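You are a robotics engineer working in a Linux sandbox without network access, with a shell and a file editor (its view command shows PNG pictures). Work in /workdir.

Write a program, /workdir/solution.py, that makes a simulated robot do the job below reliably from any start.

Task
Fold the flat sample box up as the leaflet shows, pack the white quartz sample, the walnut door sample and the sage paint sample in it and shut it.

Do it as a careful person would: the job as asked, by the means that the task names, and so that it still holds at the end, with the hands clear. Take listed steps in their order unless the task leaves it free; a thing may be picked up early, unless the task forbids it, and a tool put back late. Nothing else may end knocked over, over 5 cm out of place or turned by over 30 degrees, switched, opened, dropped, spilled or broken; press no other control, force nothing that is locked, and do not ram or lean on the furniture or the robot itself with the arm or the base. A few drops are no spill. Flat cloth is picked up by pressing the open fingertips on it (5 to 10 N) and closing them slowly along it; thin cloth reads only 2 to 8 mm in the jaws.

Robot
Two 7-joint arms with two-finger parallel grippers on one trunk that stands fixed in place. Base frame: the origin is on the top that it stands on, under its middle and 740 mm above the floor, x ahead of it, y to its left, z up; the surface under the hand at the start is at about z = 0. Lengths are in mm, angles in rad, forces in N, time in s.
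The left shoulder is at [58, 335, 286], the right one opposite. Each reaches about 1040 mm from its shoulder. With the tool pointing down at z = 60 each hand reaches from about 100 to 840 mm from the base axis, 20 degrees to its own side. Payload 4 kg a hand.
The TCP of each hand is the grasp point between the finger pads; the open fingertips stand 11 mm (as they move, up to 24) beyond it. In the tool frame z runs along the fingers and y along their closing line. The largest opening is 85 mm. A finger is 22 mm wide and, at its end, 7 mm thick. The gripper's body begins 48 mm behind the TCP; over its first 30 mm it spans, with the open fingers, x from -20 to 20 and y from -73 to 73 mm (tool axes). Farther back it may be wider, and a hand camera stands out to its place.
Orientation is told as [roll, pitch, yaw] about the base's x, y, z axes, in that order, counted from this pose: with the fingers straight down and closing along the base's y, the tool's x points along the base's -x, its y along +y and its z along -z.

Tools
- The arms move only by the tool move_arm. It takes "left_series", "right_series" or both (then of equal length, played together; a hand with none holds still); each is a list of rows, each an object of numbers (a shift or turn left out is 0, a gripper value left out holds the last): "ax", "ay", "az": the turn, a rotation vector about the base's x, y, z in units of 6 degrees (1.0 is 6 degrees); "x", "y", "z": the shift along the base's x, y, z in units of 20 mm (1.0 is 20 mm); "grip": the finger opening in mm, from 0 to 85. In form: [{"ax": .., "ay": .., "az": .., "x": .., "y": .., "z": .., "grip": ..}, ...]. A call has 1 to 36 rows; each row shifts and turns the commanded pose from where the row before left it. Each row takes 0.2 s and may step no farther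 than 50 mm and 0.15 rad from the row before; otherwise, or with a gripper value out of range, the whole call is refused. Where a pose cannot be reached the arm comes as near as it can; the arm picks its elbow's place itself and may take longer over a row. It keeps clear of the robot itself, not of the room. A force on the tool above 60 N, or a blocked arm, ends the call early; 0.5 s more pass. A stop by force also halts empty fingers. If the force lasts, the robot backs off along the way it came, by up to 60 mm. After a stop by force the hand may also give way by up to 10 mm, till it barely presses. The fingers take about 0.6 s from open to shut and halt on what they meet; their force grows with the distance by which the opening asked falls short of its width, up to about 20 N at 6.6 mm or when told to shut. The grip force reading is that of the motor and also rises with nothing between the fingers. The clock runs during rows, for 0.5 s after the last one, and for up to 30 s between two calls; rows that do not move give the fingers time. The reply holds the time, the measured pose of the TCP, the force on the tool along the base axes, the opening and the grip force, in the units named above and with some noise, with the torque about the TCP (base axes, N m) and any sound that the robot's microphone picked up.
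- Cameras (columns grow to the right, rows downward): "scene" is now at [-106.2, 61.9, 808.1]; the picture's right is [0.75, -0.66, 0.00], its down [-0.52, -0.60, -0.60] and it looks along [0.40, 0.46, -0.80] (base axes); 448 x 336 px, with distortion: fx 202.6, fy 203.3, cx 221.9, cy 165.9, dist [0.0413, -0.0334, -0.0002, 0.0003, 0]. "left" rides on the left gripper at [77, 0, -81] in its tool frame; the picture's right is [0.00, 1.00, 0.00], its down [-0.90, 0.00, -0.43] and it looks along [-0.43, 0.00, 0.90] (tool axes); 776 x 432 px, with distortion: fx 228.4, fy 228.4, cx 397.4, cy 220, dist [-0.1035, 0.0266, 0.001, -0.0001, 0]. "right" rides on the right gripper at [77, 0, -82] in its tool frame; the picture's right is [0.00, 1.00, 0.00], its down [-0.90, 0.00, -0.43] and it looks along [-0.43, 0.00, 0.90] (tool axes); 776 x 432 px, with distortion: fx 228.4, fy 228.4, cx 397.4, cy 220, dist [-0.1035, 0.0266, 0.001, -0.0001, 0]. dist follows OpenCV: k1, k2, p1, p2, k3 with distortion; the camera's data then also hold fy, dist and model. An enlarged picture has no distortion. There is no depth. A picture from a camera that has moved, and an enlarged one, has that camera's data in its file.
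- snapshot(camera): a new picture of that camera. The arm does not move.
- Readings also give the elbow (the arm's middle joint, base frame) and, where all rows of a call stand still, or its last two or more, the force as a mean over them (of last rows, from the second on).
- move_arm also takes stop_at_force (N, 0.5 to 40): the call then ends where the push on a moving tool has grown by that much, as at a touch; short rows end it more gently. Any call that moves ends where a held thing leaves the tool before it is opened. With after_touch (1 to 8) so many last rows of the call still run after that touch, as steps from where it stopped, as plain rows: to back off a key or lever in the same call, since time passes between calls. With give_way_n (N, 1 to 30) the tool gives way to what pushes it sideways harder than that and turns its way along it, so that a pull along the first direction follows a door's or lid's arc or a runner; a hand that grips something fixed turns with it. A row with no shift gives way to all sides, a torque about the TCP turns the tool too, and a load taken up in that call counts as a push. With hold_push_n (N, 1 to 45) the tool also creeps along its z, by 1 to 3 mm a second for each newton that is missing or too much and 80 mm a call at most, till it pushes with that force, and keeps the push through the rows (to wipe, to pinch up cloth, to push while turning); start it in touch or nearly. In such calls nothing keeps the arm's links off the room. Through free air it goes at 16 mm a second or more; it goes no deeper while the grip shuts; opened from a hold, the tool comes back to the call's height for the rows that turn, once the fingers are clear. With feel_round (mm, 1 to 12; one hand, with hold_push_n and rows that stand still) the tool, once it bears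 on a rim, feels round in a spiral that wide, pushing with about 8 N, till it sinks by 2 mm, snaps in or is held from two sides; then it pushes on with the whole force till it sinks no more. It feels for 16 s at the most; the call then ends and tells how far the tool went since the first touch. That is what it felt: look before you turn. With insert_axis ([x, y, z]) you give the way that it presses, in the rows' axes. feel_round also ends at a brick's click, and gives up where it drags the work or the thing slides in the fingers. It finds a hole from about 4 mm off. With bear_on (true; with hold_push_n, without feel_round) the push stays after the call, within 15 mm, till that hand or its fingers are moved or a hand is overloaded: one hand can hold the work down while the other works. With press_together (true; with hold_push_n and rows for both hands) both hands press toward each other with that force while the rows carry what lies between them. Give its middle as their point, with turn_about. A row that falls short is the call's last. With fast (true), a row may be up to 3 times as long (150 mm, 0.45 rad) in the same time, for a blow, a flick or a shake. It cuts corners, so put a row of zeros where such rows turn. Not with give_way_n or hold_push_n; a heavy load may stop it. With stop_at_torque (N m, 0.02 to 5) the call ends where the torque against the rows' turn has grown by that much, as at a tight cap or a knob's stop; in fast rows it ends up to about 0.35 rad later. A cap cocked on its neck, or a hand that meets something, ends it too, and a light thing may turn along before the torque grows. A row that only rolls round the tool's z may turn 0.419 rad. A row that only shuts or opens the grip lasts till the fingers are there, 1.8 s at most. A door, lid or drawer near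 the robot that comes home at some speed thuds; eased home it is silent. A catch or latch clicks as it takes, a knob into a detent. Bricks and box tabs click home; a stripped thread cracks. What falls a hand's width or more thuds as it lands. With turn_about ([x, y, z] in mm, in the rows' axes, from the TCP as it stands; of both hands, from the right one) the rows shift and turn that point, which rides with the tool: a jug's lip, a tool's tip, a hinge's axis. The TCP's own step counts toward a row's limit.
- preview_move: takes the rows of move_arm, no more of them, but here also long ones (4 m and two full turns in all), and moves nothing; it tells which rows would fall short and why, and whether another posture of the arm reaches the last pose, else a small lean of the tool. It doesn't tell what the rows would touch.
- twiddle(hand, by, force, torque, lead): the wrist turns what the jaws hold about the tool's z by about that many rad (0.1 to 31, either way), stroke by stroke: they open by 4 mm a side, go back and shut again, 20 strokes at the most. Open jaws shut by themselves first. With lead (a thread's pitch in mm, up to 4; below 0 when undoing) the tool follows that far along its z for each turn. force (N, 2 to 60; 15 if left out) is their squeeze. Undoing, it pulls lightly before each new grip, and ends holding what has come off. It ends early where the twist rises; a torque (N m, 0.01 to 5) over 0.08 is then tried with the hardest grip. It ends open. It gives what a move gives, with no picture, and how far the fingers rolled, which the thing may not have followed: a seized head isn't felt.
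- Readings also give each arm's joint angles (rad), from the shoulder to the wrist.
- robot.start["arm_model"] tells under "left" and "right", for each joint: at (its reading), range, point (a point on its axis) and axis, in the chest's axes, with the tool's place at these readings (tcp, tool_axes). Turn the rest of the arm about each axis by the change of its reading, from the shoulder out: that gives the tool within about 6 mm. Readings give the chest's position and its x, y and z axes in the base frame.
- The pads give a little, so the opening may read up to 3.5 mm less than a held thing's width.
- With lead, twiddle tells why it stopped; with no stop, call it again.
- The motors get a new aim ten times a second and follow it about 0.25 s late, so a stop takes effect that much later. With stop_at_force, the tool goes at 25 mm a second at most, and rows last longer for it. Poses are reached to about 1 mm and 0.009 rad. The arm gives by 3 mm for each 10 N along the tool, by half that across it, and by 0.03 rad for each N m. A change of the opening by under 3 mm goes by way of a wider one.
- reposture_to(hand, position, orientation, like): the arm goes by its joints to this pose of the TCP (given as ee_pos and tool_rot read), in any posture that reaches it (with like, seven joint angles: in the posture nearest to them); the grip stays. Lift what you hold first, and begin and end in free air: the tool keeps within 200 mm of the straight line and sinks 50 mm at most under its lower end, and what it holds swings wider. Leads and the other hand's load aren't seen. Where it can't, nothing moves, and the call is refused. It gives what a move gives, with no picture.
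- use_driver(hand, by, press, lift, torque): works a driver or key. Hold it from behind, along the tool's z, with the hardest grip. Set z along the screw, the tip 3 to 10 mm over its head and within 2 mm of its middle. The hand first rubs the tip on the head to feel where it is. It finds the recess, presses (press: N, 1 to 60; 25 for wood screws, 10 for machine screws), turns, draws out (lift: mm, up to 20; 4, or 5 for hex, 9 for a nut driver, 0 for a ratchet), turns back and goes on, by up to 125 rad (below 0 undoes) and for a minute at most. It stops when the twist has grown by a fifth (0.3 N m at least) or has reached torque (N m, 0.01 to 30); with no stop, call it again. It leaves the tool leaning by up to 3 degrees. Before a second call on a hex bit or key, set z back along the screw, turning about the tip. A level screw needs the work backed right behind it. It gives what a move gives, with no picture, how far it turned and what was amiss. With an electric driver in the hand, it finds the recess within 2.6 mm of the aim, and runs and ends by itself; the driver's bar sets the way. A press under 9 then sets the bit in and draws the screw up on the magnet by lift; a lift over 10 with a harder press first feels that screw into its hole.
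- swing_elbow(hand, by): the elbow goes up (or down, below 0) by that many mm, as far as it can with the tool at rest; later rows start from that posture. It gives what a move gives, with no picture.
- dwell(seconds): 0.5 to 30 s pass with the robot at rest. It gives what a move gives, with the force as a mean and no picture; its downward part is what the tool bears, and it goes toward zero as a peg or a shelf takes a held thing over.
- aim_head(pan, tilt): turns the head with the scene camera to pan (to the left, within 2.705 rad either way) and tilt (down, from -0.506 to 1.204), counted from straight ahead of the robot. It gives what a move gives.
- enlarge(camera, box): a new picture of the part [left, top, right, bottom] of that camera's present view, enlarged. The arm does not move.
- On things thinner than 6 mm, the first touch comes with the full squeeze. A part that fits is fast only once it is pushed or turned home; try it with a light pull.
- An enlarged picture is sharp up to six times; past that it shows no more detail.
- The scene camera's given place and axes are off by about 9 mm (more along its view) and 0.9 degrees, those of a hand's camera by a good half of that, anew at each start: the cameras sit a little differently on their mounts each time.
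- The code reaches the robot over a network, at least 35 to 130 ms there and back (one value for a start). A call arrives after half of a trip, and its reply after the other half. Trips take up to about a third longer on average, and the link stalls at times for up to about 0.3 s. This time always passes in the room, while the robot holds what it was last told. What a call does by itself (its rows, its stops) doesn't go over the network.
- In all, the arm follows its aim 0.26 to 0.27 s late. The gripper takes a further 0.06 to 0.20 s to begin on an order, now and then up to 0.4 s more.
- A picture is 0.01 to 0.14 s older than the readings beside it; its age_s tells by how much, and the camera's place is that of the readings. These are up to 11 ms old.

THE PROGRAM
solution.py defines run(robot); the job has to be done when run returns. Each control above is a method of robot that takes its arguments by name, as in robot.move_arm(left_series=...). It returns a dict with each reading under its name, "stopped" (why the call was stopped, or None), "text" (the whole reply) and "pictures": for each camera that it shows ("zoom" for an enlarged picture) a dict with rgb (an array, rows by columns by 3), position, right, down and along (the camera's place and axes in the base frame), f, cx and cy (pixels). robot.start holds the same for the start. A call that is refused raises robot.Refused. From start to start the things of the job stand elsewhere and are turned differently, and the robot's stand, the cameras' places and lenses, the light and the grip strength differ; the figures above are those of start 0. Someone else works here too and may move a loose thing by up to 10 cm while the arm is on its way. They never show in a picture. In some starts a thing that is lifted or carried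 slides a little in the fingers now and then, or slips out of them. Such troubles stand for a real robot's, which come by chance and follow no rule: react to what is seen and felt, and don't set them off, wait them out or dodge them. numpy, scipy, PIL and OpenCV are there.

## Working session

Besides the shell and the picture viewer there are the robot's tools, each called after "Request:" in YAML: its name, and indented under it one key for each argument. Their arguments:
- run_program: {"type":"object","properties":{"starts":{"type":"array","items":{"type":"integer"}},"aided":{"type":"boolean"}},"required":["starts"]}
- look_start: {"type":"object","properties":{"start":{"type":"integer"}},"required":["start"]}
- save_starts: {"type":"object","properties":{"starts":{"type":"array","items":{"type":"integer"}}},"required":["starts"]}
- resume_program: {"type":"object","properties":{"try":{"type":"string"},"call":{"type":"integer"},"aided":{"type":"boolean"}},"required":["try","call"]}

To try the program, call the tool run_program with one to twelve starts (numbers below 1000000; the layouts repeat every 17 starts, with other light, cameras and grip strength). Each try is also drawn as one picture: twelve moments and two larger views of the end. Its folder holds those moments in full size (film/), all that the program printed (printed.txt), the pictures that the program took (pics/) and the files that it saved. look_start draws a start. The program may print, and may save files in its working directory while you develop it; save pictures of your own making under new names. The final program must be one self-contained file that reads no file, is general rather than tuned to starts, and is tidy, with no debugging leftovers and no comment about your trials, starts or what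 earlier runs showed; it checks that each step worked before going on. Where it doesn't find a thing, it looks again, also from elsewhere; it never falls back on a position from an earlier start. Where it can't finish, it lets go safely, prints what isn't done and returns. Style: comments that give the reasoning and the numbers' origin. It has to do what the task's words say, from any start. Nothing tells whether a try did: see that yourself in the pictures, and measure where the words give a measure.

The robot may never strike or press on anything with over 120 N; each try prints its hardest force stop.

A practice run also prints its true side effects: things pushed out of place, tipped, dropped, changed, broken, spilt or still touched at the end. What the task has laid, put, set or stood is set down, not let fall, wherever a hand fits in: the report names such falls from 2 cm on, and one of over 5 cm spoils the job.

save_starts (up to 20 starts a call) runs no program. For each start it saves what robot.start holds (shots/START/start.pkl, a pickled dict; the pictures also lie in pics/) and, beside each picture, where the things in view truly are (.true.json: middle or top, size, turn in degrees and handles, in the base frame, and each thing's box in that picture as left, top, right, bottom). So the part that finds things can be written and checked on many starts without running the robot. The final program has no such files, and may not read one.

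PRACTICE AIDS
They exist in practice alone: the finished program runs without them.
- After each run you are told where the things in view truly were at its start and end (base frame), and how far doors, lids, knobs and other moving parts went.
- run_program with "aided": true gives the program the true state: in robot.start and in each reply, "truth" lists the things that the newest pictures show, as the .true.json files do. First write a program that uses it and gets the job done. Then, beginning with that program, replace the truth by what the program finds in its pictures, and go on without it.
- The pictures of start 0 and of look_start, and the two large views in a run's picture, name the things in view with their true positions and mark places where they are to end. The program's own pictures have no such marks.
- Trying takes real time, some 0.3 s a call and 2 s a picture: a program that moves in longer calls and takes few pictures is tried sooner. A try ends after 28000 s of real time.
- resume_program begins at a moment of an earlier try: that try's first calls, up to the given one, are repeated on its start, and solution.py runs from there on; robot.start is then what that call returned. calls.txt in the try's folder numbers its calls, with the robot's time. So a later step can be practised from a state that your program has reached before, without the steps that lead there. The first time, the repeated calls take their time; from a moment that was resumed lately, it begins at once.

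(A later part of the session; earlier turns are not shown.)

```bash
cd /workdir && cat dev/src/40_plan.py dev/src/50_motion.py
```

```text
# --------------------------------------------------------------------------- planning

SWIVELS = (0.0, -0.45, 0.45)  # elbow places that are tried, in rad from its highest
MARGIN = 8.0  # least room (mm) between the spheres and the furniture
JOINT_MARGIN = 13.0  # least room to a joint's limit along a stroke, as mm at 150 mm from the joint
ARM_GAP = 14.0  # least room between the two arms
HOLD_FORCE = 40.0  # N with which one hand holds the box down, if its arm can bear that
FAIR_SCORE = 30.0  # below this score of a step, the hands lean far or have little room

# The robot's own fixed parts: the arms' columns, the head's foot, its bracket, pole and head.
ROBOT_BODY = Solids([
    solid((60, 330, 145), (0, 0, 145), rounding=52),
    solid((60, -330, 145), (0, 0, 145), rounding=52),
    solid((0, 0, 30), (0, 0, 30), rounding=50),
    solid((-9, 0, 105), (76, 20, 15), rounding=10),
    solid((-79, 0, 452), (0, 0, 357), turn(EY, -13.1), 34),
    solid((-150, 0, 790), (0, 0, 0), rounding=150)])


def on_places(points, places):
    """Points of the box's frame in the room, for any batch of places."""
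    R, t = placed(places)
    return points @ np.swapaxes(R, -1, -2) + t[..., None, :]


class Room:
    """What stands still: the furniture, the robot's body, and the table's free edges."""

    def __init__(self, furniture, edges):
        self.furniture, self.solids = furniture, furniture + ROBOT_BODY
        self.edges = np.array(edges, float)  # each: outward normal (x, y), distance from the origin

    def on_table(self, points):
        return (self.edges[:, 2] - points[..., :2] @ self.edges[:, :2].T).min(-1)

    def box_gap(self, points, places):
        """Room between the box and all this. Flat card passes under the robot's feet."""
        high = points[points[:, 2] > 6]
        gap = self.furniture.distance(on_places(points, places)).min(-1)
        return np.minimum(gap, ROBOT_BODY.distance(on_places(high, places)).min(-1, initial=1e3))


def densify(P, R, opening, step, angle=0.13):
    """Cuts a path of poses into steps of at most `step` mm and `angle` rad, without the first."""
    opening = np.broadcast_to(np.asarray(opening, float), len(P))
    parts = [[], [], []]
    for k in range(1, len(P)):
        swing = rotvec(R[k] @ R[k - 1].T)
        count = int(np.ceil(max(np.linalg.norm(P[k] - P[k - 1]) / step,
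                                np.linalg.norm(swing) / angle, 1)))
        t = np.arange(1, count + 1) / count
        parts[0].append(P[k - 1] + t[:, None] * (P[k] - P[k - 1]))
        parts[1].append(Rotation.from_rotvec(t[:, None] * swing).as_matrix() @ R[k - 1])
        parts[2].append(opening[k - 1] + t * (opening[k] - opening[k - 1]))
    return [np.concatenate(part) for part in parts]


class Ways:
    """The ways in which a hand could make one stroke: its key poses, in the frame of the work.

    `make(*choice)` gives the poses and openings for each of `choices`, (cost, choice) pairs.
    Ways in which the hand would meet the table or `beside` are left out at once.
    """

    def __init__(self, make, choices, beside=Solids(), room=3.0):
        choices, self.beside = list(choices), beside
        P, R, opening = (np.array(a, float) for a in zip(*(make(*c) for _, c in choices)))
        balls = hand_spheres(P, R, opening)
        free = np.minimum(beside.distance(balls), balls[..., 2]) - HAND_RADII
        keep = np.flatnonzero(free[..., FINGER_SPHERES:].min((1, 2)) > room)
        self.P, self.R, self.opening, self.balls = P[keep], R[keep], opening[keep], balls[keep]
        self.tips = self.P + TIP * self.R[..., 2]
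        self.cost = np.array([choices[i][0] for i in keep], float)
        self.choices = [choices[i][1] for i in keep]

    def rate(self, arm, place, room, raised, margin):
        """The ways open to an arm, best first: their numbers, swivels, scores and spheres."""
        R, t = placed(place)
        P, rot = self.P @ R.T + t, R @ self.R
        span = np.linalg.norm(P - arm.hand * rot[..., 2] - arm.shoulder, axis=-1)
        index = np.flatnonzero(((span > 243 + margin) & (span < 722 - margin)).all(1))
        balls = self.balls[index] @ R.T + t
        free = (room.distance(balls) - HAND_RADII).min((1, 2), initial=1e3)
        index, balls, free = (a[free > margin] for a in (index, balls, free))
        found = []
        for swivel in SWIVELS:
            wrist, elbow, spare = arm.elbow(P[index], rot[index], swivel)
            links = arm.link_spheres(wrist, elbow)
            clear = np.minimum((room + raised).distance(links), links[..., 2]) - LINK_RADII
            least = np.minimum(free, np.minimum(clear.min(2), spare).min(1, initial=1e3))
            score = np.minimum(least, 30) - self.cost[index] - 8 * abs(swivel)
            found.append([a[least > margin] for a in (
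                index, np.full(len(index), swivel), score, np.concatenate([balls, links], -2))])
        found = [np.concatenate(a) for a in zip(*found)]
        order = np.argsort(-found[2], kind="stable")
        return [a[order] for a in found]

    def path(self, index, place):
        R, t = placed(place)
        return self.P[index] @ R.T + t, R @ self.R[index], self.opening[index]


class Step:
    """One piece of work: what the working hand does, and where the other may hold the box down."""

    def __init__(self, work, hold, stages, footing, shove=None, workers=HANDS):
        self.work, self.hold, self.workers = work, hold, workers
        self.raised = raised_solids(stages[0])  # standing panels, which the arms have to pass
        self.points = np.vstack([box_points(angles, 40.0) for angles in stages])
        self.footing = footing  # points that have to be over the table
        self.shove = shove  # the force (box's frame) that the work puts on the box, if it matters

    def rate_work(self, arms, worker, place, room, margin):
        return self.work.rate(arms[worker], place, room, self.raised.moved(*placed(place)), margin)

    def spare_hold(self, arm, place, ways, holds):
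        """By how much (N) friction outdoes the shove, for these ways and holds.

        The table and the holding fingers each hold 0.4 of the push; less off the shove's line,
        since the box then turns.
        """
        size = np.linalg.norm(self.shove)
        across = np.cross(UP, self.shove / size)
        offset = np.abs(self.work.tips[ways, 1, None] - self.hold.tips[holds, -1]) @ np.abs(across)
        push = np.minimum(arm.bearable(on_places(self.hold.P[holds, -1], place)), HOLD_FORCE)
        return 0.8 * push / (1 + offset / 110) - size

    def pairs(self, arms, place, room, margin=MARGIN, most=10):
        """Who does what and how, best first: (score, worker, way, swivel, hold, swivel)."""
        raised = self.raised.moved(*placed(place))
        found = []
        for worker in self.workers:
            ways, swivels, scores, balls = self.rate_work(arms, worker, place, room, margin)
            if not len(ways):
                continue
            if self.hold is None:
                found += [(s + 55, worker, w, v, None, None)
                          for w, v, s in zip(ways, swivels, scores)]
                continue
            holds = self.hold.rate(arms[OTHER[worker]], place, room, raised, margin)
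            if not len(holds[0]):
                continue
            # A spread of each hand's ways is compared, to keep the table of gaps small.
            mine, theirs = spread(len(ways), most), spread(len(holds[0]), 6 * most)
            swept = balls[mine].reshape(len(mine), -1, 3)
            gaps = gap_between(swept, np.tile(RADII, balls.shape[1]), holds[3][theirs, -1], RADII)
            total = scores[mine, None] + holds[2][theirs] + 0.5 * np.minimum(gaps, 50)
            fits = gaps > ARM_GAP + margin - MARGIN
            if self.shove is not None:
                spare = self.spare_hold(arms[OTHER[worker]], place, ways[mine], holds[0][theirs])
                total, fits = total - 2 * np.clip(10 - spare, 0, None), fits & (spare > 1)
            for i, j in zip(*np.nonzero(fits)):
                found.append((total[i, j], worker, ways[mine[i]], swivels[mine[i]],
                              holds[0][theirs[j]], holds[1][theirs[j]]))
        return sorted(found, key=lambda pair: -pair[0])

    def score(self, arms, place, room, margin=MARGIN, most=10):
        """How well the step can be done with the box in this place; None if not at all."""
        if (room.box_gap(self.points, place) < margin - 4
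                or room.on_table(on_places(self.footing, place)).min() < margin):
            return None
        pairs = self.pairs(arms, place, room.solids, margin, most)
        return pairs[0][0] if pairs else None


def spread(count, most):
    """At most `most` indices below `count`, thickest near the start."""
    if count <= most:
        return np.arange(count)
    t = np.arange(most)
    return t + ((count - most) * (t / (most - 1)) ** 2).astype(int)


def posture_room(arm, q, opening, around, working=False):
    """Least room (mm) of postures to the table, `around`, the joints' ends and the arm itself."""
    balls = arm.spheres(q, opening)
    height = balls[..., 2].copy()
    if working:
        height[..., :len(HAND_RADII)] = 1e3  # the hand's own height is part of the stroke
    free = np.minimum(around.distance(balls), height) - RADII
    hand, upper = balls[..., :len(HAND_RADII) - 2, None, :], balls[..., None, -len(UPPER_ARM):, :]
    own = np.linalg.norm(hand - upper, axis=-1) - HAND_RADII[:-2, None] - RADII[-len(UPPER_ARM):]
    return np.minimum(np.minimum(free.min(-1), own.min((-1, -2))), arm.joint_room(q))


def arm_solids(arm, q, opening):
    """An arm at rest as an obstacle to the other one."""
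    return Solids(solid(c, (0, 0, 0), rounding=r + ARM_GAP - MARGIN)
                  for c, r in zip(arm.spheres(q, opening), RADII))


def joint_line(a, b, step=0.05):
    return np.linspace(a, b, int(np.abs(b - a).max() / step) + 2)


def find_route(arm, start, goal, room_of, rng):
    """Joint waypoints round everything that room_of sees, or None: two trees grown to meet."""
    ends = room_of(np.array([start, goal])) - 1.5

    def free(a, b):
        # Away from its ends a route keeps twice the usual room, since it is driven fast.
        line = joint_line(a, b)
        gone = np.stack([np.abs(line - q).max(1) for q in (start, goal)], 1)
        return (room_of(line) > np.minimum(ends + 40 * gone, 2 * MARGIN).min(1)).all()

    def raised(q, by):
        _, _, P, R = arm.forward(q)
        P = P + np.linspace(0, by, 8)[:, None] * UP
        return arm.follow(q, P, np.broadcast_to(R, (8, 3, 3)))[0][-1]

    if free(start, goal):
        return [start, goal]
    trees = [[(start, None)], [(goal, None)]]
    for tree in trees:  # straight up is nearly always the way out
        for by in (70, 70, 80, 80):
            higher = raised(tree[-1][0], by)
            if free(tree[-1][0], higher):
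                tree.append((higher, len(tree) - 1))

    def branch(tree, i):
        return [] if i is None else branch(tree, tree[i][1]) + [tree[i][0]]

    def meeting():
        for i, j in sorted(itertools.product(*(range(len(t)) for t in trees)), key=sum):
            yield i, j
        for n in range(900):
            side = n % 2
            aim = start + rng.random() * (goal - start) + rng.normal(0, 0.3 + n / 600, 7)
            near = int(np.argmin([np.abs(q - aim).max() for q, _ in trees[side]]))
            base = trees[side][near][0]
            new = base + (aim - base) * min(1, 0.5 / np.abs(aim - base).max())
            if free(base, new):
                trees[side].append((new, near))
                other = int(np.argmin([np.abs(q - new).max() for q, _ in trees[1 - side]]))
                yield (other, len(trees[1]) - 1) if side else (len(trees[0]) - 1, other)

    for i, j in meeting():
        if free(trees[0][i][0], trees[1][j][0]):
            route = branch(trees[0], i) + branch(trees[1], j)[::-1]
            short = [0]
            while short[-1] < len(route) - 1:
                short.append(next(k for k in range(len(route) - 1, short[-1], -1)
                                  if k == short[-1] + 1 or free(route[short[-1]], route[k])))
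            return [route[k] for k in short]
    return None


class Slides:
    """All the places to which the box can be slid from where it lies, and the easiest ways."""

    CELL, TURN = 20.0, 7.5
    ARM = 3.5  # mm of travel that count as much as a degree of turn
    FLOOR = np.array([(x, y, 0) for x in (-60, 60) for y in (-60, 60)], float)

    def __init__(self, room, arms, angles, place, samples):
        self.room, self.arms, self.samples = room, arms, samples
        self.points = box_points(angles, 36.0)
        self.grips = np.array([crease(wall)[0] for wall in standing_walls(angles)]).reshape(-1, 3)
        count = self.count = np.array([61, 61, round(360 / self.TURN)])
        origin = (30, 30, 0)
        cells = np.stack(np.indices(count), -1) - origin
        self.places = (place + cells * [self.CELL, self.CELL, self.TURN]).reshape(-1, 3)
        self.start = np.ravel_multi_index(origin, count)
        middles = self.places * [1, 1, 0]
        maybe = np.flatnonzero((room.on_table(middles) > 60)
                               & (room.furniture.distance(middles) > FLOOR_Y))
        self.gaps, self.tolls = np.full(len(self.places), -99.0), np.ones(len(self.places))
        for part in np.array_split(maybe, len(maybe) // 4000 + 1):
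            self.gaps[part] = self.gap(self.places[part])
            self.tolls[part] = self.toll(self.places[part], self.gaps[part])
        self.least = min(4.0, self.gaps[self.start] - 1.5)  # it may begin nearly touching something
        number, rows, columns, costs = np.arange(len(self.gaps)).reshape(count), [], [], []
        for move in itertools.product((-1, 0, 1), repeat=3):
            if move > (0, 0, 0):
                inner = (slice(1, -1), slice(1, -1))
                a, b = number[inner].ravel(), np.roll(number, move, (0, 1, 2))[inner].ravel()
                free = np.minimum(self.gaps[a], self.gaps[b]) > self.least
                length = np.linalg.norm(np.multiply(move, [self.CELL, self.CELL, self.TURN * self.ARM]))
                rows.append(a[free])
                columns.append(b[free])
                costs.append(length * (self.tolls[a[free]] + self.tolls[b[free]]) / 2)
        graph = sparse.csr_matrix((np.concatenate(costs), (np.concatenate(rows), np.concatenate(columns))),
                                  shape=(len(self.gaps),) * 2)
        self.costs, self.before = csgraph.dijkstra(graph, False, self.start, True)

    def toll(self, places, gaps):
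        """The cost of a mm of way: more where room is scarce, where a sample lies, and where no
        hand could stand upright over a wall to hold it."""
        grips = on_places(self.grips, places)
        clear = np.min([self.room.solids.distance(grips + z * UP) - 55 for z in (130, 300)], 0)
        spans = np.array([np.linalg.norm((grips - arm.shoulder)[..., :2], axis=-1)
                          for arm in self.arms.values()])
        ease = np.minimum(np.minimum(spans - 260, 690 - spans).max(0), clear).max(-1, initial=-200)
        met = self.samples.distance(on_places(self.points * [1, 1, 0], places)).min(-1) < 22
        return (1 + np.clip(30 - gaps, 0, None) ** 2 / 60 + 40 * (gaps < 4) + 1.5 * met
                + np.clip(-ease / 15, 0, None) ** 2)

    def gap(self, places):
        footing = self.room.on_table(on_places(self.FLOOR, places)).min(-1)
        return np.minimum(self.room.box_gap(self.points, places), footing)

    def line(self, a, b):
        size = np.linalg.norm((b - a) * [1, 1, self.ARM])
        return np.linspace(a, b, int(size / 15) + 2)

    def path(self, index):
        """The way to a place, straightened where that costs no more, and finely cut."""
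        def no_worse(i, j):
            line = self.line(places[i], places[j])
            gaps = self.gap(line)
            return (gaps.min() > min(self.gaps[cells[i:j + 1]].min() - 2, 22)
                    and self.toll(line, gaps).mean() < self.tolls[cells[i:j + 1]].mean() * 1.2 + 0.5)

        cells = [index]
        while cells[0] != self.start:
            cells.insert(0, self.before[cells[0]])
        places = self.places[cells]
        places[:, 2] = np.degrees(np.unwrap(np.radians(places[:, 2])))
        path, i = [places[:1]], 0
        while i < len(cells) - 1:
            j = next(j for j in range(len(cells) - 1, i, -1) if j == i + 1 or no_worse(i, j))
            path.append(self.line(places[i], places[j])[1:])
            i = j
        return np.vstack(path)

    def best_for(self, steps, shunned, rng):
        """Places that suit the first step and as many after it as can be, the best ones first.

        Places are drawn by lot until some dozens suit; from the best of these it climbs on.
        """
        worth = {}

        def rate(index):
            if index not in worth:
                place, scores = self.places[index], []
                for step in steps if allowed[index] else ():
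                    score = step.score(self.arms, place, self.room, 2 * MARGIN, 6)
                    if score is None or scores and score < FAIR_SCORE:
                        break
                    scores.append(score)
                worth[index] = (7 * len(scores) + min(scores) + np.mean(scores) / 2
                                - self.costs[index] / 60 if scores else -np.inf)
            return worth[index]

        def near(place):
            apart = np.abs(self.places - place)
            return (apart[:, :2].max(1) < 50) & (np.abs(wrap(apart[:, 2])) < 20)

        allowed = np.isfinite(self.costs) & (self.gaps > 14)
        for place in shunned:
            allowed &= ~near(place)
        lots = np.flatnonzero(allowed)
        lots = lots[np.argsort(rng.random(len(lots)) * (self.costs[lots] + 600))]
        suited = list(itertools.islice((i for i in lots[:3000] if rate(i) > -np.inf), 70))
        steps_round = np.vstack([np.eye(3, dtype=int), -np.eye(3, dtype=int)])
        for best in sorted(suited, key=rate)[-3:]:
            for stride in (2, 2, 2, 1, 1):
                cells = np.unravel_index(best, self.count) + stride * steps_round
                best = max([best, *np.ravel_multi_index(cells.T, self.count, ("clip", "clip", "wrap"))],
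                           key=rate)
        for index in sorted(worth, key=rate, reverse=True):
            if allowed[index] and rate(index) > -np.inf:
                allowed &= ~near(self.places[index])
                yield index


# --------------------------------------------------------------------------- moving

def tool_pose(reply, hand):
    return (np.array(reply[hand + "_ee_pos"], float),
            Rotation.from_euler("xyz", reply[hand + "_tool_rot"]).as_matrix() @ TOOL_DOWN)


class Hands:
    """Sends paths of TCP poses to the robot and keeps its newest readings."""

    def __init__(self, robot):
        self.robot, self.reply = robot, robot.start
        self.arms = {hand: Arm(robot.start, hand) for hand in HANDS}
        self.aim = {hand: self.pose(hand) for hand in HANDS}  # rows count from the last aim
        self.passed = 0  # how many of its poses the last stopped move had passed
        self.grip = {hand: min(self.width(hand), 85.0) for hand in HANDS}

    def pose(self, hand):
        return tool_pose(self.reply, hand)

    def joints(self, hand):
        return np.array(self.reply[hand + "_joint angles"], float)

    def force(self, hand):
        return np.array(self.reply[hand + "_ft_force"], float)

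    def give(self, hand):
        return self.arms[hand].give(self.joints(hand))[1]

    def width(self, hand):
        return float(self.reply[hand + "_grip_width"])

    def move(self, hand, P, R=None, opening=None, step=45.0, angle=0.14, **options):
        """Goes through the poses in rows of at most `step` mm; tells why it stopped, if it did."""
        P = np.reshape(P, (-1, 3))
        R = np.broadcast_to(self.aim[hand][1] if R is None else R, (len(P), 3, 3))
        opening = np.broadcast_to(self.grip[hand] if opening is None else opening, len(P))
        keys = (np.vstack([self.aim[hand][0], P]), np.concatenate([self.aim[hand][1][None], R]))
        numbers = densify(*keys, np.arange(len(P) + 1), step, angle)[2]
        P, R, opening = densify(*keys, np.r_[self.grip[hand], opening], step, angle)
        done = 0
        while done < len(P):
            rows, (at, facing) = [], self.aim[hand]
            for k in range(done, min(done + 36, len(P))):
                values = np.r_[(P[k] - at) / 20, np.degrees(rotvec(R[k] @ facing.T)) / 6]
                rows.append(dict(zip(("x", "y", "z", "ax", "ay", "az"), values.tolist())))
                # The jaws take a step of under 3 mm by way of a wider opening, so gather those.
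                change = abs(opening[k] - self.grip[hand])
                if change >= 3.5 or (change > 1.5 and k == len(P) - 1):
                    rows[-1]["grip"] = self.grip[hand] = float(np.clip(opening[k], 0, 85))
                at, facing = P[k], R[k]
            done += len(rows)
            self.reply = self.robot.move_arm(**{hand + "_series": rows}, **options)
            self.aim[hand] = at, facing
            why = self.reply["stopped"] or ("out of reach" in self.reply["text"] and "out of reach")
            # A stop or a kept push shifts the robot's aim; in free air it is where the hand is.
            astray = (np.linalg.norm(self.force(hand)) < 3
                      and np.linalg.norm(self.pose(hand)[0] - at) > 3)
            if why or astray or "hold_push_n" in options:
                self.aim[hand] = self.pose(hand)
            if why:
                row = re.search(r"in row (\d+)", why)
                at_row = done - len(rows) + (int(row.group(1)) - 1 if row else 0)
                self.passed = int(np.ceil(numbers[min(at_row, len(P) - 1)] - 1e-6)) - 1
                self.grip[hand] = float(opening[min(at_row, len(P) - 1)])
                return why
        return None

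    def must_move(self, hand, P, R=None, opening=None, **options):
        why = self.move(hand, P, R, opening, **options)
        if why:
            raise Trouble(f"the {hand} hand was stopped: {why}")

    def glide(self, hand, P, R, opening, **options):
        """A move in which card may come and go between the fingers.

        The robot stops when it does, as if it had dropped something; the path then goes on.
        """
        for _ in range(8):
            why = self.move(hand, P, R, opening, **options)
            if not why or "left the tool" not in why:
                break
            P, R, opening = P[self.passed:], R[self.passed:], opening[self.passed:]
        return why

    def work(self, hand, P, R, opening, **options):
        why = self.glide(hand, P, R, opening, **options)
        if why:
            raise Trouble(f"the {hand} hand was stopped: {why}")

    def shift(self, hand, by, **options):
        return self.move(hand, self.aim[hand][0] + by, **options)

    def wait(self, hand, rows=2, **options):
        """Rows that stand still: the arm catches up, and the force is read as a mean."""
        return self.move(hand, np.tile(self.aim[hand][0], (rows, 1)), **options)

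    def bear_down(self, hand, force, rows, sideways=np.zeros(3), **options):
        """Presses down with up to this force, and sideways with that; tells the force it took.

        The arm gives aslant, and pressing straight down would drag the box along. So the tool
        creeps the way that the arm gives.
        """
        joints, give = self.arms[hand].give(self.joints(hand))
        axis = unit(give @ -UP)
        force = min(force, MOST_GIVE / np.linalg.norm(joints @ UP))
        for push in force * np.array([1, 0.85, 0.7]):
            to = self.aim[hand][0] + give @ (sideways + self.force(hand) * [1, 1, 0])
            if not self.move(hand, [to] * rows, hold_push_n=float((sideways - push * UP) @ axis),
                             insert_axis=axis.tolist(), **options):
                break
        return self.force(hand)[2]

    def set_grip(self, hand, opening):
        self.grip[hand] = float(opening)
        self.reply = self.robot.move_arm(**{hand + "_series": [{"grip": float(opening)}]})

    def reposture(self, hand, q):
        _, _, P, R = self.arms[hand].forward(q)
        angles = Rotation.from_matrix(R @ TOOL_DOWN).as_euler("xyz")
        try:
            self.reply = self.robot.reposture_to(hand=hand, position=P.tolist(),
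                                                 orientation=angles.tolist(), like=q.tolist())
        except self.robot.Refused as refusal:
            raise NoRoute(f"the {hand} arm refused a posture: {refusal}")
        self.aim[hand] = self.pose(hand)
        if self.reply["stopped"]:
            raise Trouble(f"the {hand} arm was stopped: {self.reply['stopped']}")

    def travel(self, hand, goal, around, rng, opening=None, load=0.0):
        """Takes an arm through free air to the posture `goal`; False if there is no route.

        What it holds reaches no farther than `load` from the TCP. Where the robot refuses a route
        as too near to itself, a wider one is sought.
        """
        for berth in (0, 25, 50):
            body = Solids((c, A, h, r + berth) for c, A, h, r in ROBOT_BODY.items[2:] if berth)
            try:
                return self.take_route(hand, goal, around + body, rng, opening, load)
            except NoRoute:
                continue
        return False

    def take_route(self, hand, goal, around, rng, opening, load):
        arm = self.arms[hand]
        widths = {self.grip[hand], self.grip[hand] if opening is None else opening}

        def room_of(q):
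            _, _, at, facing = arm.forward(q)
            rooms = [posture_room(arm, q, width, around) for width in widths]
            rooms.append(200 * (-facing[..., 2, 2] - 0.2))  # the hand keeps hanging
            if load:
                rooms.append(np.minimum(around.distance(at), at[..., 2]) - load)
            return np.min(rooms, axis=0)

        start = self.joints(hand)
        route = find_route(arm, start, goal, room_of, rng)
        if route is None:
            return False
        line = np.vstack([joint_line(a, b, 0.06)[1:] for a, b in zip(route, route[1:])])
        _, _, P, R = arm.forward(line)
        # Rows are three times as quick as reposture_to, but the elbow then goes its own way.
        drifted, kept = arm.follow(start, P, R)
        rest = joint_line(drifted[-1], goal)
        least = min(MARGIN + 4, room_of(np.array([start, goal])).min() - 3)
        if (kept.all() and np.abs(goal - drifted[-1]).max() < 0.8
                and room_of(np.vstack([drifted, rest])).min() > least):
            keys = row_indices(P, R)
            self.must_move(hand, P[keys], R[keys], opening, step=49.0, angle=0.148)
            if np.abs(self.joints(hand) - goal).max() > 0.05:
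                self.reposture(hand, goal)
        else:
            if opening is not None and abs(opening - self.grip[hand]) > 1:
                self.set_grip(hand, opening)
            for a, b in zip(route, route[1:]):
                # In short pieces, so that it has no cause to pick a path of its own.
                _, _, P, _ = arm.forward(joint_line(a, b))
                pieces = int(np.linalg.norm(np.diff(P, axis=0), axis=1).sum() / 250) + 1
                for q in np.linspace(a, b, pieces + 1)[1:]:
                    self.reposture(hand, q)
        return True


def row_indices(P, R):
    """Thins a finely cut path out to the poses that one row each can reach."""
    keys, last = [0], 0
    for k in range(1, len(P) - 1):
        turned = np.linalg.norm(rotvec(R[k + 1] @ R[last].T))
        if np.linalg.norm(P[k + 1] - P[last]) > 48 or turned > 0.145:
            keys.append(k)
            last = k
    return keys + [len(P) - 1]
```

```bash
cd /workdir && cat dev/src/65_crew.py
```

```text
# --------------------------------------------------------------------------- the two hands at work

OVER_LEAFLET = 330.0  # a TCP this high clears the leaflet, whose top is at 265 mm


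class Crew:
    """Brings the hands to their places at the box, and the box and the samples to theirs."""

    def __init__(self, robot):
        self.hands = Hands(robot)
        self.arms = self.hands.arms
        self.seen = Eyes(self.hands)
        self.rng = np.random.default_rng(0)
        self.holder = None  # the hand that holds the box
        self.packed = set()

    # ---- getting into place

    def box_solids(self):
        return raised_solids(self.seen.angles).moved(*placed(self.seen.place))

    def obstacles(self, but=None):
        return self.seen.room.solids + self.seen.sample_solids(but)

    def around(self, hand):
        """Everything that this arm has to pass, the other arm too."""
        other = OTHER[hand]
        return (self.obstacles() + self.box_solids()
                + arm_solids(self.arms[other], self.hands.joints(other), self.hands.grip[other]))

    def in_room(self, poses):
        """Poses of the box's frame in the robot's."""
        turned, shift = placed(self.seen.place)
        return poses[0] @ turned.T + shift, turned @ poses[1], poses[2]

    def posture_for(self, hand, poses, swivel, around):
        """A posture from which the arm, left to itself, goes through the poses; and its spheres."""
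        arm = self.arms[hand]
        starts = arm.postures(poses[0][0], poses[1][0], swivel)
        P, R, opening = densify(*poses, 20.0, 0.1)
        paths, kept = arm.follow(starts, P, R)
        room = posture_room(arm, paths, opening, around, working=True).min(1)
        spare = np.minimum(arm.joint_room(paths).min(1), arm.joint_room(starts))
        good = np.flatnonzero(kept.all(1) & (room > MARGIN / 2) & (spare > JOINT_MARGIN))
        if not len(good):
            return None
        best = min(good, key=lambda i: np.abs(starts[i] - self.hands.joints(hand)).max())
        return starts[best], arm.spheres(paths[best], opening)

    def let_go(self):
        """Takes the holding hand off the box."""
        if self.holder:
            hand, self.holder = self.holder, None
            self.hands.aim[hand] = self.hands.pose(hand)
            at = self.hands.aim[hand][0]
            self.hands.must_move(hand, at + np.outer([6, 55], UP))
            self.note("let go", hand)
            self.hands.must_move(hand, at + HOVER * UP)

    def rest_postures(self, hand):
        """Postures with the elbow high and the hand hanging, turned to all sides."""
        signs, roll = self.arms[hand].signs, self.hands.joints(hand)[6]
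        return np.array([np.r_[np.array([a, lift, 0, bend, 0, wrist]) * signs[:6], np.clip(roll, -2.6, 2.6)]
                         for a in np.radians(range(-165, 166, 15))
                         for lift, bend, wrist in ((0, 1.5, 1.4), (-0.35, 1.75, 1.5), (-0.2, 1.0, 1.85))])

    def make_way(self, hand, swept):
        """Moves an idle arm out of the spheres that the other one is going to sweep."""
        arm, now = self.arms[hand], self.hands.joints(hand)
        rests = np.vstack([now, self.rest_postures(hand)])
        swept = swept.reshape(1, -1, 3)
        gaps = gap_between(arm.spheres(rests, self.hands.grip[hand]), RADII, swept,
                           np.tile(RADII, swept.shape[1] // len(RADII)))[:, 0]
        if gaps[0] > 2 * ARM_GAP:
            return
        room = posture_room(arm, rests, self.hands.grip[hand], self.around(hand))
        cost = np.abs(rests - now).max(1) - np.minimum(gaps, 200) / 200 - np.minimum(room, 60) / 60
        for i in np.argsort(cost):
            if i and gaps[i] > 3 * ARM_GAP and room[i] > 2 * MARGIN:
                if self.hands.travel(hand, rests[i], self.around(hand), self.rng):
                    return
        raise NoRoute(f"the {hand} arm finds no place to wait in")

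    def keep_off(self, hand, points):
        """Moves an idle arm away if the box is going to pass through these points near it."""
        balls = self.arms[hand].spheres(self.hands.joints(hand), self.hands.grip[hand])
        points = points.reshape(1, -1, 3)
        if gap_between(balls[None], RADII, points, np.zeros(points.shape[1]))[0, 0] < 2 * MARGIN:
            self.make_way(hand, np.concatenate([balls[None]] * 2))

    def go_to(self, hand, posture, opening, load=0.0):
        """Travels there; if the other arm is idle and bars the way, it steps aside first."""
        other, arm = OTHER[hand], self.arms[hand]
        for way in (posture, joint_line(self.hands.joints(hand), posture)):
            if self.holder != other:
                self.make_way(other, arm.spheres(way, opening or self.hands.grip[hand]))
            if self.hands.travel(hand, posture, self.around(hand), self.rng, opening, load):
                return
        raise NoRoute(f"the {hand} arm finds no route")

    def view_from_elsewhere(self, hand, points, earlier, distances=(300, 370, 440)):
        """Takes a hand to where its camera sees most of these points, and from another side than
        the earlier views did; gives its picture, or None."""
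        lens, around = self.seen.lens(hand), self.around(hand)
        ways = sight_ways(lens, points.mean(0), distances)
        still = self.obstacles() + self.box_solids()
        numbers, swivels, scores, _ = ways.rate(self.arms[hand], np.zeros(3),
                                                around if self.holder else still, Solids(), 2.5 * MARGIN)
        R = ways.R[numbers, 0]
        lenses = ways.P[numbers, 0] + R @ lens
        rays = points - lenses[:, None]
        x, y, z = np.moveaxis(rays @ R, -1, 0)
        passed = lenses[:, None, None] + rays[:, :, None] * np.linspace(0.2, 0.85, 12)[:, None]
        shown = ((np.abs(y) < 1.2 * z) & (x < 0.25 * z) & (x > -0.85 * z)
                 & (around.distance(passed).min(-1) > 0))
        worth = scores + 60 * shown.mean(1) - np.linalg.norm(lenses - self.hands.pose(hand)[0], axis=1) / 40
        for view in earlier:
            turned = 1 - R[:, :, 1] @ view.axes[:, 0]
            worth -= 25 * np.exp(-turned) + 25 * np.exp(-np.linalg.norm(lenses - view.origin, axis=1) / 120)
        for i in np.argsort(-worth)[:8]:
            found = self.posture_for(hand, ways.path(numbers[i], np.zeros(3)), swivels[i], still)
            if found:
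                try:
                    self.go_to(hand, found[0], 85.0)
                    return self.seen.view(hand)
                except NoRoute:
                    continue
        return None

    def survey(self):
        """Finds the leaflet, the table, the blank and the samples, and the cameras' mounts.

        The head's pictures show things to some 20 mm, which is enough to move the hands about.
        """
        seen = self.seen
        far = [seen.view(camera, self.hands.robot.start) for camera in CAMERAS]
        far += seen.head_views((-0.9, 0.9, 0.0))
        seen.find_leaflet(far)
        seen.find_blank(far)
        seen.find_room(far, 20.0)
        self.trace("first", seen.leaflet.place, seen.place, seen.room.edges[:, 2])
        for hand in HANDS:
            self.hands.shift(hand, max(OVER_LEAFLET - self.hands.pose(hand)[0][2], 0) * UP, step=25.0)
        taken, close = [], []
        for hand in HANDS * 8:
            view = self.view_from_elsewhere(hand, on_places(box_points({}, 120.0), seen.place),
                                            [v for v in taken if v.camera == hand])
            if view is None:
                continue
            taken.append(view)
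            before = seen.place.copy()
            if not seen.follow_blank(view):
                self.trace("lost")
                seen.find_blank([view, *seen.head_views((-0.9, 0.9, 0.0))])
                continue
            self.trace("close", seen.place)
            close = close * bool(np.linalg.norm((seen.place - before) * [1, 1, 3]) < 30) + [view]
            if all(sum(v.camera == h for v in close) >= 3 for h in HANDS):
                if seen.calibrate(close, [v for v in far if v.camera == "scene"]):
                    break
                self.trace("disagree", [seen.box.borne_out([view]) for view in close])
                close = close[2:]
        else:
            raise Trouble("the flat box is not to be found")
        self.trace("leaflet", seen.follow_leaflet(far + taken), seen.leaflet.place)
        seen.find_room(far + taken, 0.0)
        for name in BERTHS:
            self.find_sample(name, taken, far[-3:])
            self.trace(name, seen.samples[name], len(taken))

    def view_of(self, points, earlier, distances=(300, 370, 440)):
        """A new picture of these points, by whichever free hand can get one; or None."""
        for hand in sorted(HANDS, key=lambda h: np.linalg.norm(self.hands.pose(h)[0] - points.mean(0))):
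            view = hand != self.holder and self.view_from_elsewhere(hand, points, earlier, distances)
            if view:
                return view
        return None

    def find_sample(self, name, near, far):
        """Looks for a sample, from ever new places, till a near picture shows it."""
        seen, tried = self.seen, []
        seen.samples.pop(name, None)
        for _ in range(10):
            spots = seen.likely_spots(name, near + far)
            if any(seen.confirm_sample(name, near, spot) for spot in spots):
                return
            for spot in [*spots, *seen.least_seen(near + far)]:
                target = spot * [1, 1, 0] + 20 * UP
                if all(np.linalg.norm(target - other) > 90 for other in tried):
                    tried.append(target)
                    view = self.view_of(target + rectangle(50, 50), near[-1:], (260, 330, 400))
                    if view:
                        near.append(view)
                        break
        raise Trouble(f"the {name} is not to be found")

    def look_at_box(self, hand):
        """The last look before a hand goes down to the box."""
        before = self.seen.place.copy()
        self.seen.look(hand)
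        if np.linalg.norm((self.seen.place - before) * [1, 1, 3]) > 22:
            raise Moved("the box has been moved")

    def join(self, ways, rated, least=-np.inf):
        """Brings the free hand to the start of one of its rated ways, while the holding hand
        stays where it is; tells which way, or None."""
        hand, place = OTHER[self.holder], self.seen.place
        holding = self.arms[self.holder].spheres(self.hands.joints(self.holder),
                                                 self.hands.grip[self.holder])[None]
        numbers, swivels, scores, balls = rated
        if not len(numbers):
            return None
        gaps = gap_between(balls.reshape(len(balls), -1, 3), np.tile(RADII, balls.shape[1]),
                           holding, RADII)[:, 0]
        order = np.argsort(-scores - np.minimum(gaps, 40) / 2)
        for i in order[((gaps > ARM_GAP / 2) & (scores > least))[order]][:10]:
            found = self.posture_for(hand, ways.path(numbers[i], place), swivels[i], self.obstacles())
            if (found and gap_between(found[1], RADII, holding, RADII).min() > ARM_GAP / 2
                    and self.hands.travel(hand, found[0], self.around(hand), self.rng,
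                                          ways.opening[numbers[i], 0])):
                return numbers[i]
        return None

    def hold_suits(self, step):
        """Whether the holding hand can stay where it is for this step."""
        if (not self.holder or step.hold is None or self.hands.force(self.holder)[2] < 18
                or step.shove is not None and np.linalg.norm(step.shove) > 10):
            return False
        R, t = placed(self.seen.place)
        P, rot = self.hands.pose(self.holder)
        spots = step.hold.tips[:, -1]
        balls = (self.arms[self.holder].spheres(self.hands.joints(self.holder), 0) - t) @ R
        return (np.linalg.norm(spots - R.T @ (P + TIP * rot[:, 2] - t), axis=1).min() < 20
                and (step.hold.beside.distance(balls) - RADII)[FINGER_SPHERES:].min() > 6)

    def take_places(self, step):
        """Puts one hand on the box and the other at the start of its stroke; returns that hand
        and the choice of its way."""
        room, place = self.obstacles(), self.seen.place
        pairs = step.pairs(self.arms, place, room)
        if self.hold_suits(step) and pairs:
            hand = OTHER[self.holder]
            best = max(step.rate_work(self.arms, h, place, room, MARGIN)[2].max(initial=-1e3)
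                       for h in HANDS)
            way = self.join(step.work, step.rate_work(self.arms, hand, place, room, MARGIN), best - 14)
            if way is not None:
                self.look_at_box(hand)
                return hand, step.work.choices[way]
        self.let_go()
        postures = {}

        def posture(hand, ways, way, swivel):
            key = hand, id(ways), way, swivel
            if key not in postures and len(postures) < 40:
                postures[key] = self.posture_for(hand, ways.path(way, place), swivel, room)
            return postures.get(key)

        for _, hand, way, swivel, hold, hold_swivel in pairs:
            work = posture(hand, step.work, way, swivel)
            if not work:
                continue
            if hold is None:
                self.make_way(OTHER[hand], work[1])
                self.keep_off(OTHER[hand], on_places(step.points, place))
                break
            press = posture(OTHER[hand], step.hold, hold, hold_swivel)
            if press and gap_between(work[1], RADII, press[1], RADII).min() > ARM_GAP / 2:
                self.go_to(OTHER[hand], press[0], 0)
                self.look_at_box(OTHER[hand])
                self.press(OTHER[hand], step.hold, hold)
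                break
        else:
            raise OutOfReach("the arms cannot get at it")
        self.go_to(hand, work[0], step.work.opening[way, 0])
        self.look_at_box(hand)
        return hand, step.work.choices[way]

    def press(self, hand, ways, way):
        P, R, _ = ways.path(way, self.seen.place)
        self.hands.must_move(hand, [P[0], P[1] + 10 * UP], R[0], step=30.0)
        self.hands.must_move(hand, P[1] + UP, step=5.0)
        self.holder = hand
        self.hold_down()

    def hold_down(self, sideways=np.zeros(3)):
        force = self.hands.bear_down(self.holder, HOLD_FORCE, 8, sideways, bear_on=True)
        self.note("bear", self.holder)
        if force < 14:
            raise Trouble("the holding hand does not bear on the box")

    # ---- sliding the box

    def shift_box(self, steps, shunned):
        """Slides the box to where the first of these steps, and more if possible, can be done."""
        self.let_go()
        seen = self.seen
        loose = Solids(sample_solid(seen.samples[name]) for name in BERTHS if name not in self.packed)
        slides = Slides(seen.room, self.arms, seen.angles, seen.place, loose)
        for index in itertools.islice(slides.best_for(steps, shunned, self.rng), 12):
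            path = rest = slides.path(index)
            for _ in range(4):
                grip = len(rest) > 1 and self.plan_grip(rest)
                rest = rest[len(grip[-1]) - 4:] if grip else rest
            self.trace("slide", path[0], path[-1], len(path), len(rest))
            if len(rest) == 1:
                break
        else:
            raise Trouble("there is no place on the table where the arms can get at it")
        self.clear(on_places(slides.points, path), path[-1])
        while len(path) > 1:
            path = path[self.slide(path, slides.points):]

    def plan_grip(self, path):
        """The grip on a standing wall that takes the box farthest along the path, or None."""
        angles, room = self.seen.angles, self.seen.room.solids
        turned, shift = placed(path)
        raised = raised_solids(angles).moved(turned[0], shift[0])
        found = []
        for wall, hand in itertools.product(standing_walls(angles), HANDS):
            ways = jaw_ways(wall, grip_lines(wall, angles), (0, -45, 45),
                            raised_solids(angles, without=ROLL if wall in ROLL else [wall]))
            arm = self.arms[hand]
            rated = ways.rate(arm, path[0], room, raised, MARGIN)
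            numbers, swivels, scores, _ = (a[spread(len(a), 24)] for a in rated)
            if not len(numbers):
                continue
            starts = np.vstack([arm.postures(*(a[0] for a in ways.path(n, path[0])[:2]), swivel)
                                for n, swivel in zip(numbers, swivels)])
            numbers, scores = np.repeat(numbers, 2), np.repeat(scores, 2)
            P = np.einsum("kij,nj->nki", turned, ways.P[numbers, -1]) + shift
            R = turned @ ways.R[numbers, -1][:, None]
            down = P[:, :1] + np.array([54.0, 36.0, 18.0])[:, None] * UP
            q, kept = arm.follow(starts, np.concatenate([down, P], 1),
                                 np.concatenate([R[:, :1]] * 3 + [R], 1))
            free = (posture_room(arm, q, 48.0, room, working=True) > MARGIN) & kept
            passed = np.cumprod(free & (arm.joint_room(q) > JOINT_MARGIN), 1).sum(1) - 4
            for i in np.flatnonzero((passed > 0) & (arm.joint_room(starts) > JOINT_MARGIN)):
                worth = (6 * passed[i] + 40 * (passed[i] == len(path) - 1) + scores[i] / 2
                         - 4 * np.abs(starts[i] - self.hands.joints(hand)).max())
                found.append((worth, hand, ways, numbers[i], starts[i], q[i, :passed[i] + 4]))
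        return max(found, key=lambda grip: grip[0])[1:] if found else None

    def slide(self, path, points):
        """Takes the box along as much of the path as one grip allows; tells how many places."""
        grip = self.plan_grip(path)
        if not grip:
            raise Trouble("no hand can take the box by a wall")
        hand, ways, way, posture, q = grip
        path = path[:len(q) - 3]
        self.make_way(OTHER[hand], self.arms[hand].spheres(q[::2], 48.0))
        self.keep_off(OTHER[hand], on_places(points, path[::3]))
        self.go_to(hand, posture, ways.opening[way, 0])
        self.look_at_box(hand)
        P, R, opening = ways.path(way, self.seen.place)
        self.hands.must_move(hand, P[:2], R[:2], opening[:2], step=20.0)
        self.hands.must_move(hand, P[2], R[2], 0)
        self.hands.wait(hand, 3)
        self.note("gripped", hand)
        if self.hands.width(hand) < 0.8:
            raise Trouble("the jaws missed the wall")
        turned, shift = placed(path)
        P, R = turned @ ways.P[way, -1] + shift, turned @ ways.R[way, -1]
        self.hands.must_move(hand, P, R, 0)
        self.note("slid", hand)
        self.seen.box.place = path[-1]
        self.hands.set_grip(hand, 40)
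        self.hands.must_move(hand, P[-1] + (HOVER - 20) * UP, step=25.0)
        self.seen.look(hand)
        return len(path) - 1

    # ---- carrying samples

    def clear(self, points, place):
        """Carries aside the samples that lie near these points, which the box is going to pass."""
        points = points.reshape(-1, 3)
        for name in BERTHS:
            body = Solids([sample_solid(self.seen.samples[name])])
            if name not in self.packed and body.distance(points * [1, 1, 0]).min() < 22:
                self.put_aside(name, points, place)

    def put_aside(self, name, points, place):
        """Puts a sample down on a free spot, well away from the box's coming place."""
        room, here = self.seen.room, self.seen.samples[name]
        spots = np.stack(np.meshgrid(*[np.arange(-900.0, 901, 25)] * 2, [0.0]), -1).reshape(-1, 3)
        spots = spots[(room.on_table(spots) > 70) & (room.solids.distance(spots + 10 * UP) > 90)
                      & (self.seen.sample_solids(name).distance(spots) > 85)]
        points = np.vstack([points, on_places(box_points(self.seen.angles), self.seen.place)])
        apart = spatial.cKDTree(points[:, :2]).query(spots[:, :2])[0]
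        worth = (np.minimum(apart, 160) - np.linalg.norm(spots[:, :2] - here[:2], axis=1) / 8
                 + np.minimum(np.linalg.norm(spots[:, :2] - place[:2], axis=1), 520) / 2)
        goals = []
        for hand in self.takers(name):
            span = np.linalg.norm((spots - self.arms[hand].shoulder)[:, :2], axis=1)
            left = np.flatnonzero((apart > 80) & (span > 290) & (span < 680))
            while len(left):
                best = left[np.argmax(worth[left])]
                goals.append((worth[best], hand, spots[best, :2]))
                left = left[np.linalg.norm(spots[left] - spots[best], axis=1) > 70]
        goals = sorted(goals, key=lambda goal: -goal[0])[:14]
        for low, (_, hand, spot), turned in itertools.product((True, False), goals, (0, 90)):
            if self.carry(name, hand, np.array([*spot, here[2] + turned]), 0.0, 70.0, low):
                return
        raise Trouble(f"there is no place to put the {name} aside")

    def grasps(self, name, hand, spot, floor, opening):
        """The ways for a hand to hold a sample on this spot: {(lean, flip): (score, swivel)}."""
        box = self.box_solids()
        ways = grasp_ways(spot, floor, opening, self.seen.sample_solids(name) + box)
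        numbers, swivels, scores, _ = ways.rate(self.arms[hand], np.zeros(3), self.seen.room.solids,
                                                box, MARGIN)
        return {ways.choices[n]: (score, swivel)
                for n, swivel, score in reversed(list(zip(numbers, swivels, scores)))}

    def takers(self, name):
        """The hands that can take a sample up, the better one first."""
        found = {hand: self.grasps(name, hand, self.seen.samples[name], 0.0, 72.0) for hand in HANDS}
        return sorted((hand for hand in HANDS if found[hand]),
                      key=lambda hand: max(found[hand].values()), reverse=True)

    def carry_line(self, name, goal, floor, via):
        """Places and heights of a sample on its way: low, but over whatever lies between."""
        start = self.seen.samples[name]
        corners = np.array([start[:2], via, goal[:2]])
        gone = np.r_[0, np.cumsum(np.linalg.norm(np.diff(corners, axis=0), axis=1) + 1)]
        t = np.linspace(0, 1, int(np.hypot(gone[-1], 2 * (goal - start)[2]) / 15) + 3)
        line = np.column_stack([*(np.interp(t, gone / gone[-1], c) for c in corners.T),
                                start[2] + t * (goal - start)[2]])
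        body = on_places(np.array(list(itertools.product((-52, -26, 0, 26, 52), (-36, 0, 36), [0]))), line)
        around = self.obstacles(name) + self.box_solids()
        levels = np.array([16.0, 34.0, 67.0])
        free = np.array([np.minimum(around.distance(body + z * UP),
                                    around.distance(body + (z + 25) * UP)).min(1) > 11 for z in levels])
        if not free[-1].all() or self.seen.room.on_table(line).min() < 30:
            return None
        heights = ndimage.maximum_filter1d(levels[free.argmax(0)], 5, mode="nearest")
        return np.vstack([line[0], line, line[-1]]), np.r_[0, heights, floor]

    def plan_carry(self, name, hand, goal, floor, release, low):
        """A grasp that suits both ends, the goal's turn for it, the postures and the way between.

        A low way goes through one point on the table. Else the arm travels, as it does empty.
        """
        arm, room, box = self.arms[hand], self.seen.room.solids, self.box_solids()
        start = self.seen.samples[name]
        least = start[2] + wrap(goal[2] - start[2], 180)
        takes, options = self.grasps(name, hand, start, 0.0, 72.0), []
        for yaw in (least, least - 180 * np.sign(least - start[2] + 1e-6)):
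            end = np.array([*goal[:2], yaw])
            puts = self.grasps(name, hand, end, floor, release)
            options += [(takes[grasp][0] + puts[grasp][0] - abs(yaw - start[2]) / 20, grasp, end,
                         takes[grasp][1], puts[grasp][1]) for grasp in takes if grasp in puts]
        options = sorted(options, key=lambda option: -option[0])[:8]
        if not low:
            for _, grasp, end, *swivels in options:
                found = [self.posture_for(hand, (*grasp_poses([spot] * 2, [HIGH, z], *grasp), [56.0] * 2),
                                          swivel, room)
                         for spot, z, swivel in zip((start, end), (0, floor), swivels)]
                if all(found):
                    return grasp, end, found[0][0], np.vstack([f[1] for f in found]), found[1][0]
            return None
        ring = np.vstack([(turn(UP, np.arange(0, 360, 30.0)) @ EX)[:, :2] * r for r in (170, 260)])
        vias = np.vstack([(start + goal)[:2] / 2, goal[:2] + ring, start[:2] + ring])
        vias = vias[np.argsort(np.linalg.norm(vias - start[:2], axis=1)
                               + np.linalg.norm(vias - goal[:2], axis=1))]
        routes, tries = {}, 0
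        for i, (_, grasp, end, swivel, _) in itertools.product(range(len(vias)), options):
            if (i, end[2]) not in routes:
                routes[i, end[2]] = self.carry_line(name, end, floor, vias[i])
            if routes[i, end[2]] and tries < 12:
                line, heights = routes[i, end[2]]
                P, R = grasp_poses([start, *line, end], [HOVER, *heights, HOVER], *grasp)
                balls = hand_spheres(P, R, 56.0)
                if (arm.elbow(P, R, swivel)[2].min() > MARGIN
                        and (box.distance(balls) - HAND_RADII)[:, FINGER_SPHERES:].min() > -3
                        and (room.distance(balls) - HAND_RADII).min() > MARGIN):
                    found, tries = self.posture_for(hand, (P, R, 56.0), swivel, room), tries + 1
                    if found:
                        return grasp, end, *found, vias[i]
        return None

    def carry(self, name, hand, goal, floor, release, low):
        """Takes a sample to `goal` on a floor of that height; False if this hand cannot."""
        plan = self.plan_carry(name, hand, goal, floor, release, low)
        if not plan:
            return False
        grasp, end, posture, swept, between = plan
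        hands, start = self.hands, self.seen.samples[name].copy()
        self.let_go()
        self.make_way(OTHER[hand], swept[::2])
        self.go_to(hand, posture, 72.0)
        self.seen.look(hand)
        spot = self.seen.samples[name]
        spot[2] = start[2] + wrap(spot[2] - start[2], 180)
        route = low and self.carry_line(name, end, floor, between)
        if np.linalg.norm(spot - start) > 25 or low and not route:
            raise Moved(f"the {name} has been moved")
        hands.must_move(hand, *grasp_poses([spot] * 2, [45, 0], *grasp), 72, step=18.0)
        hands.set_grip(hand, 0)
        self.note("grasped", hand)
        if abs(hands.width(hand) - 2 * SAMPLE_HALF[1] + 1.5) > 4:
            raise Trouble(f"the jaws did not shut on the {name}")
        if low:
            hands.must_move(hand, *grasp_poses(route[0][1:-1], route[1][1:-1], *grasp), step=18.0)
        else:
            hands.must_move(hand, *grasp_poses([spot], [HIGH], *grasp), step=25.0)
            self.seen.samples[name] = end
            try:
                self.go_to(hand, between, None, load=60.0)
            except NoRoute:
                end, floor = spot, 0.0
        P, R = grasp_poses([end] * 3, [floor + 12, floor - 4, floor + HOVER], *grasp)
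        hands.must_move(hand, P[0], R[0], step=18.0)
        hands.move(hand, P[1], step=4.0, stop_at_force=4.0)
        self.note("down", hand)
        hands.set_grip(hand, release)
        self.seen.samples[name] = end
        hands.must_move(hand, P[2], step=25.0)
        self.seen.look(hand)
        return end is not spot
```

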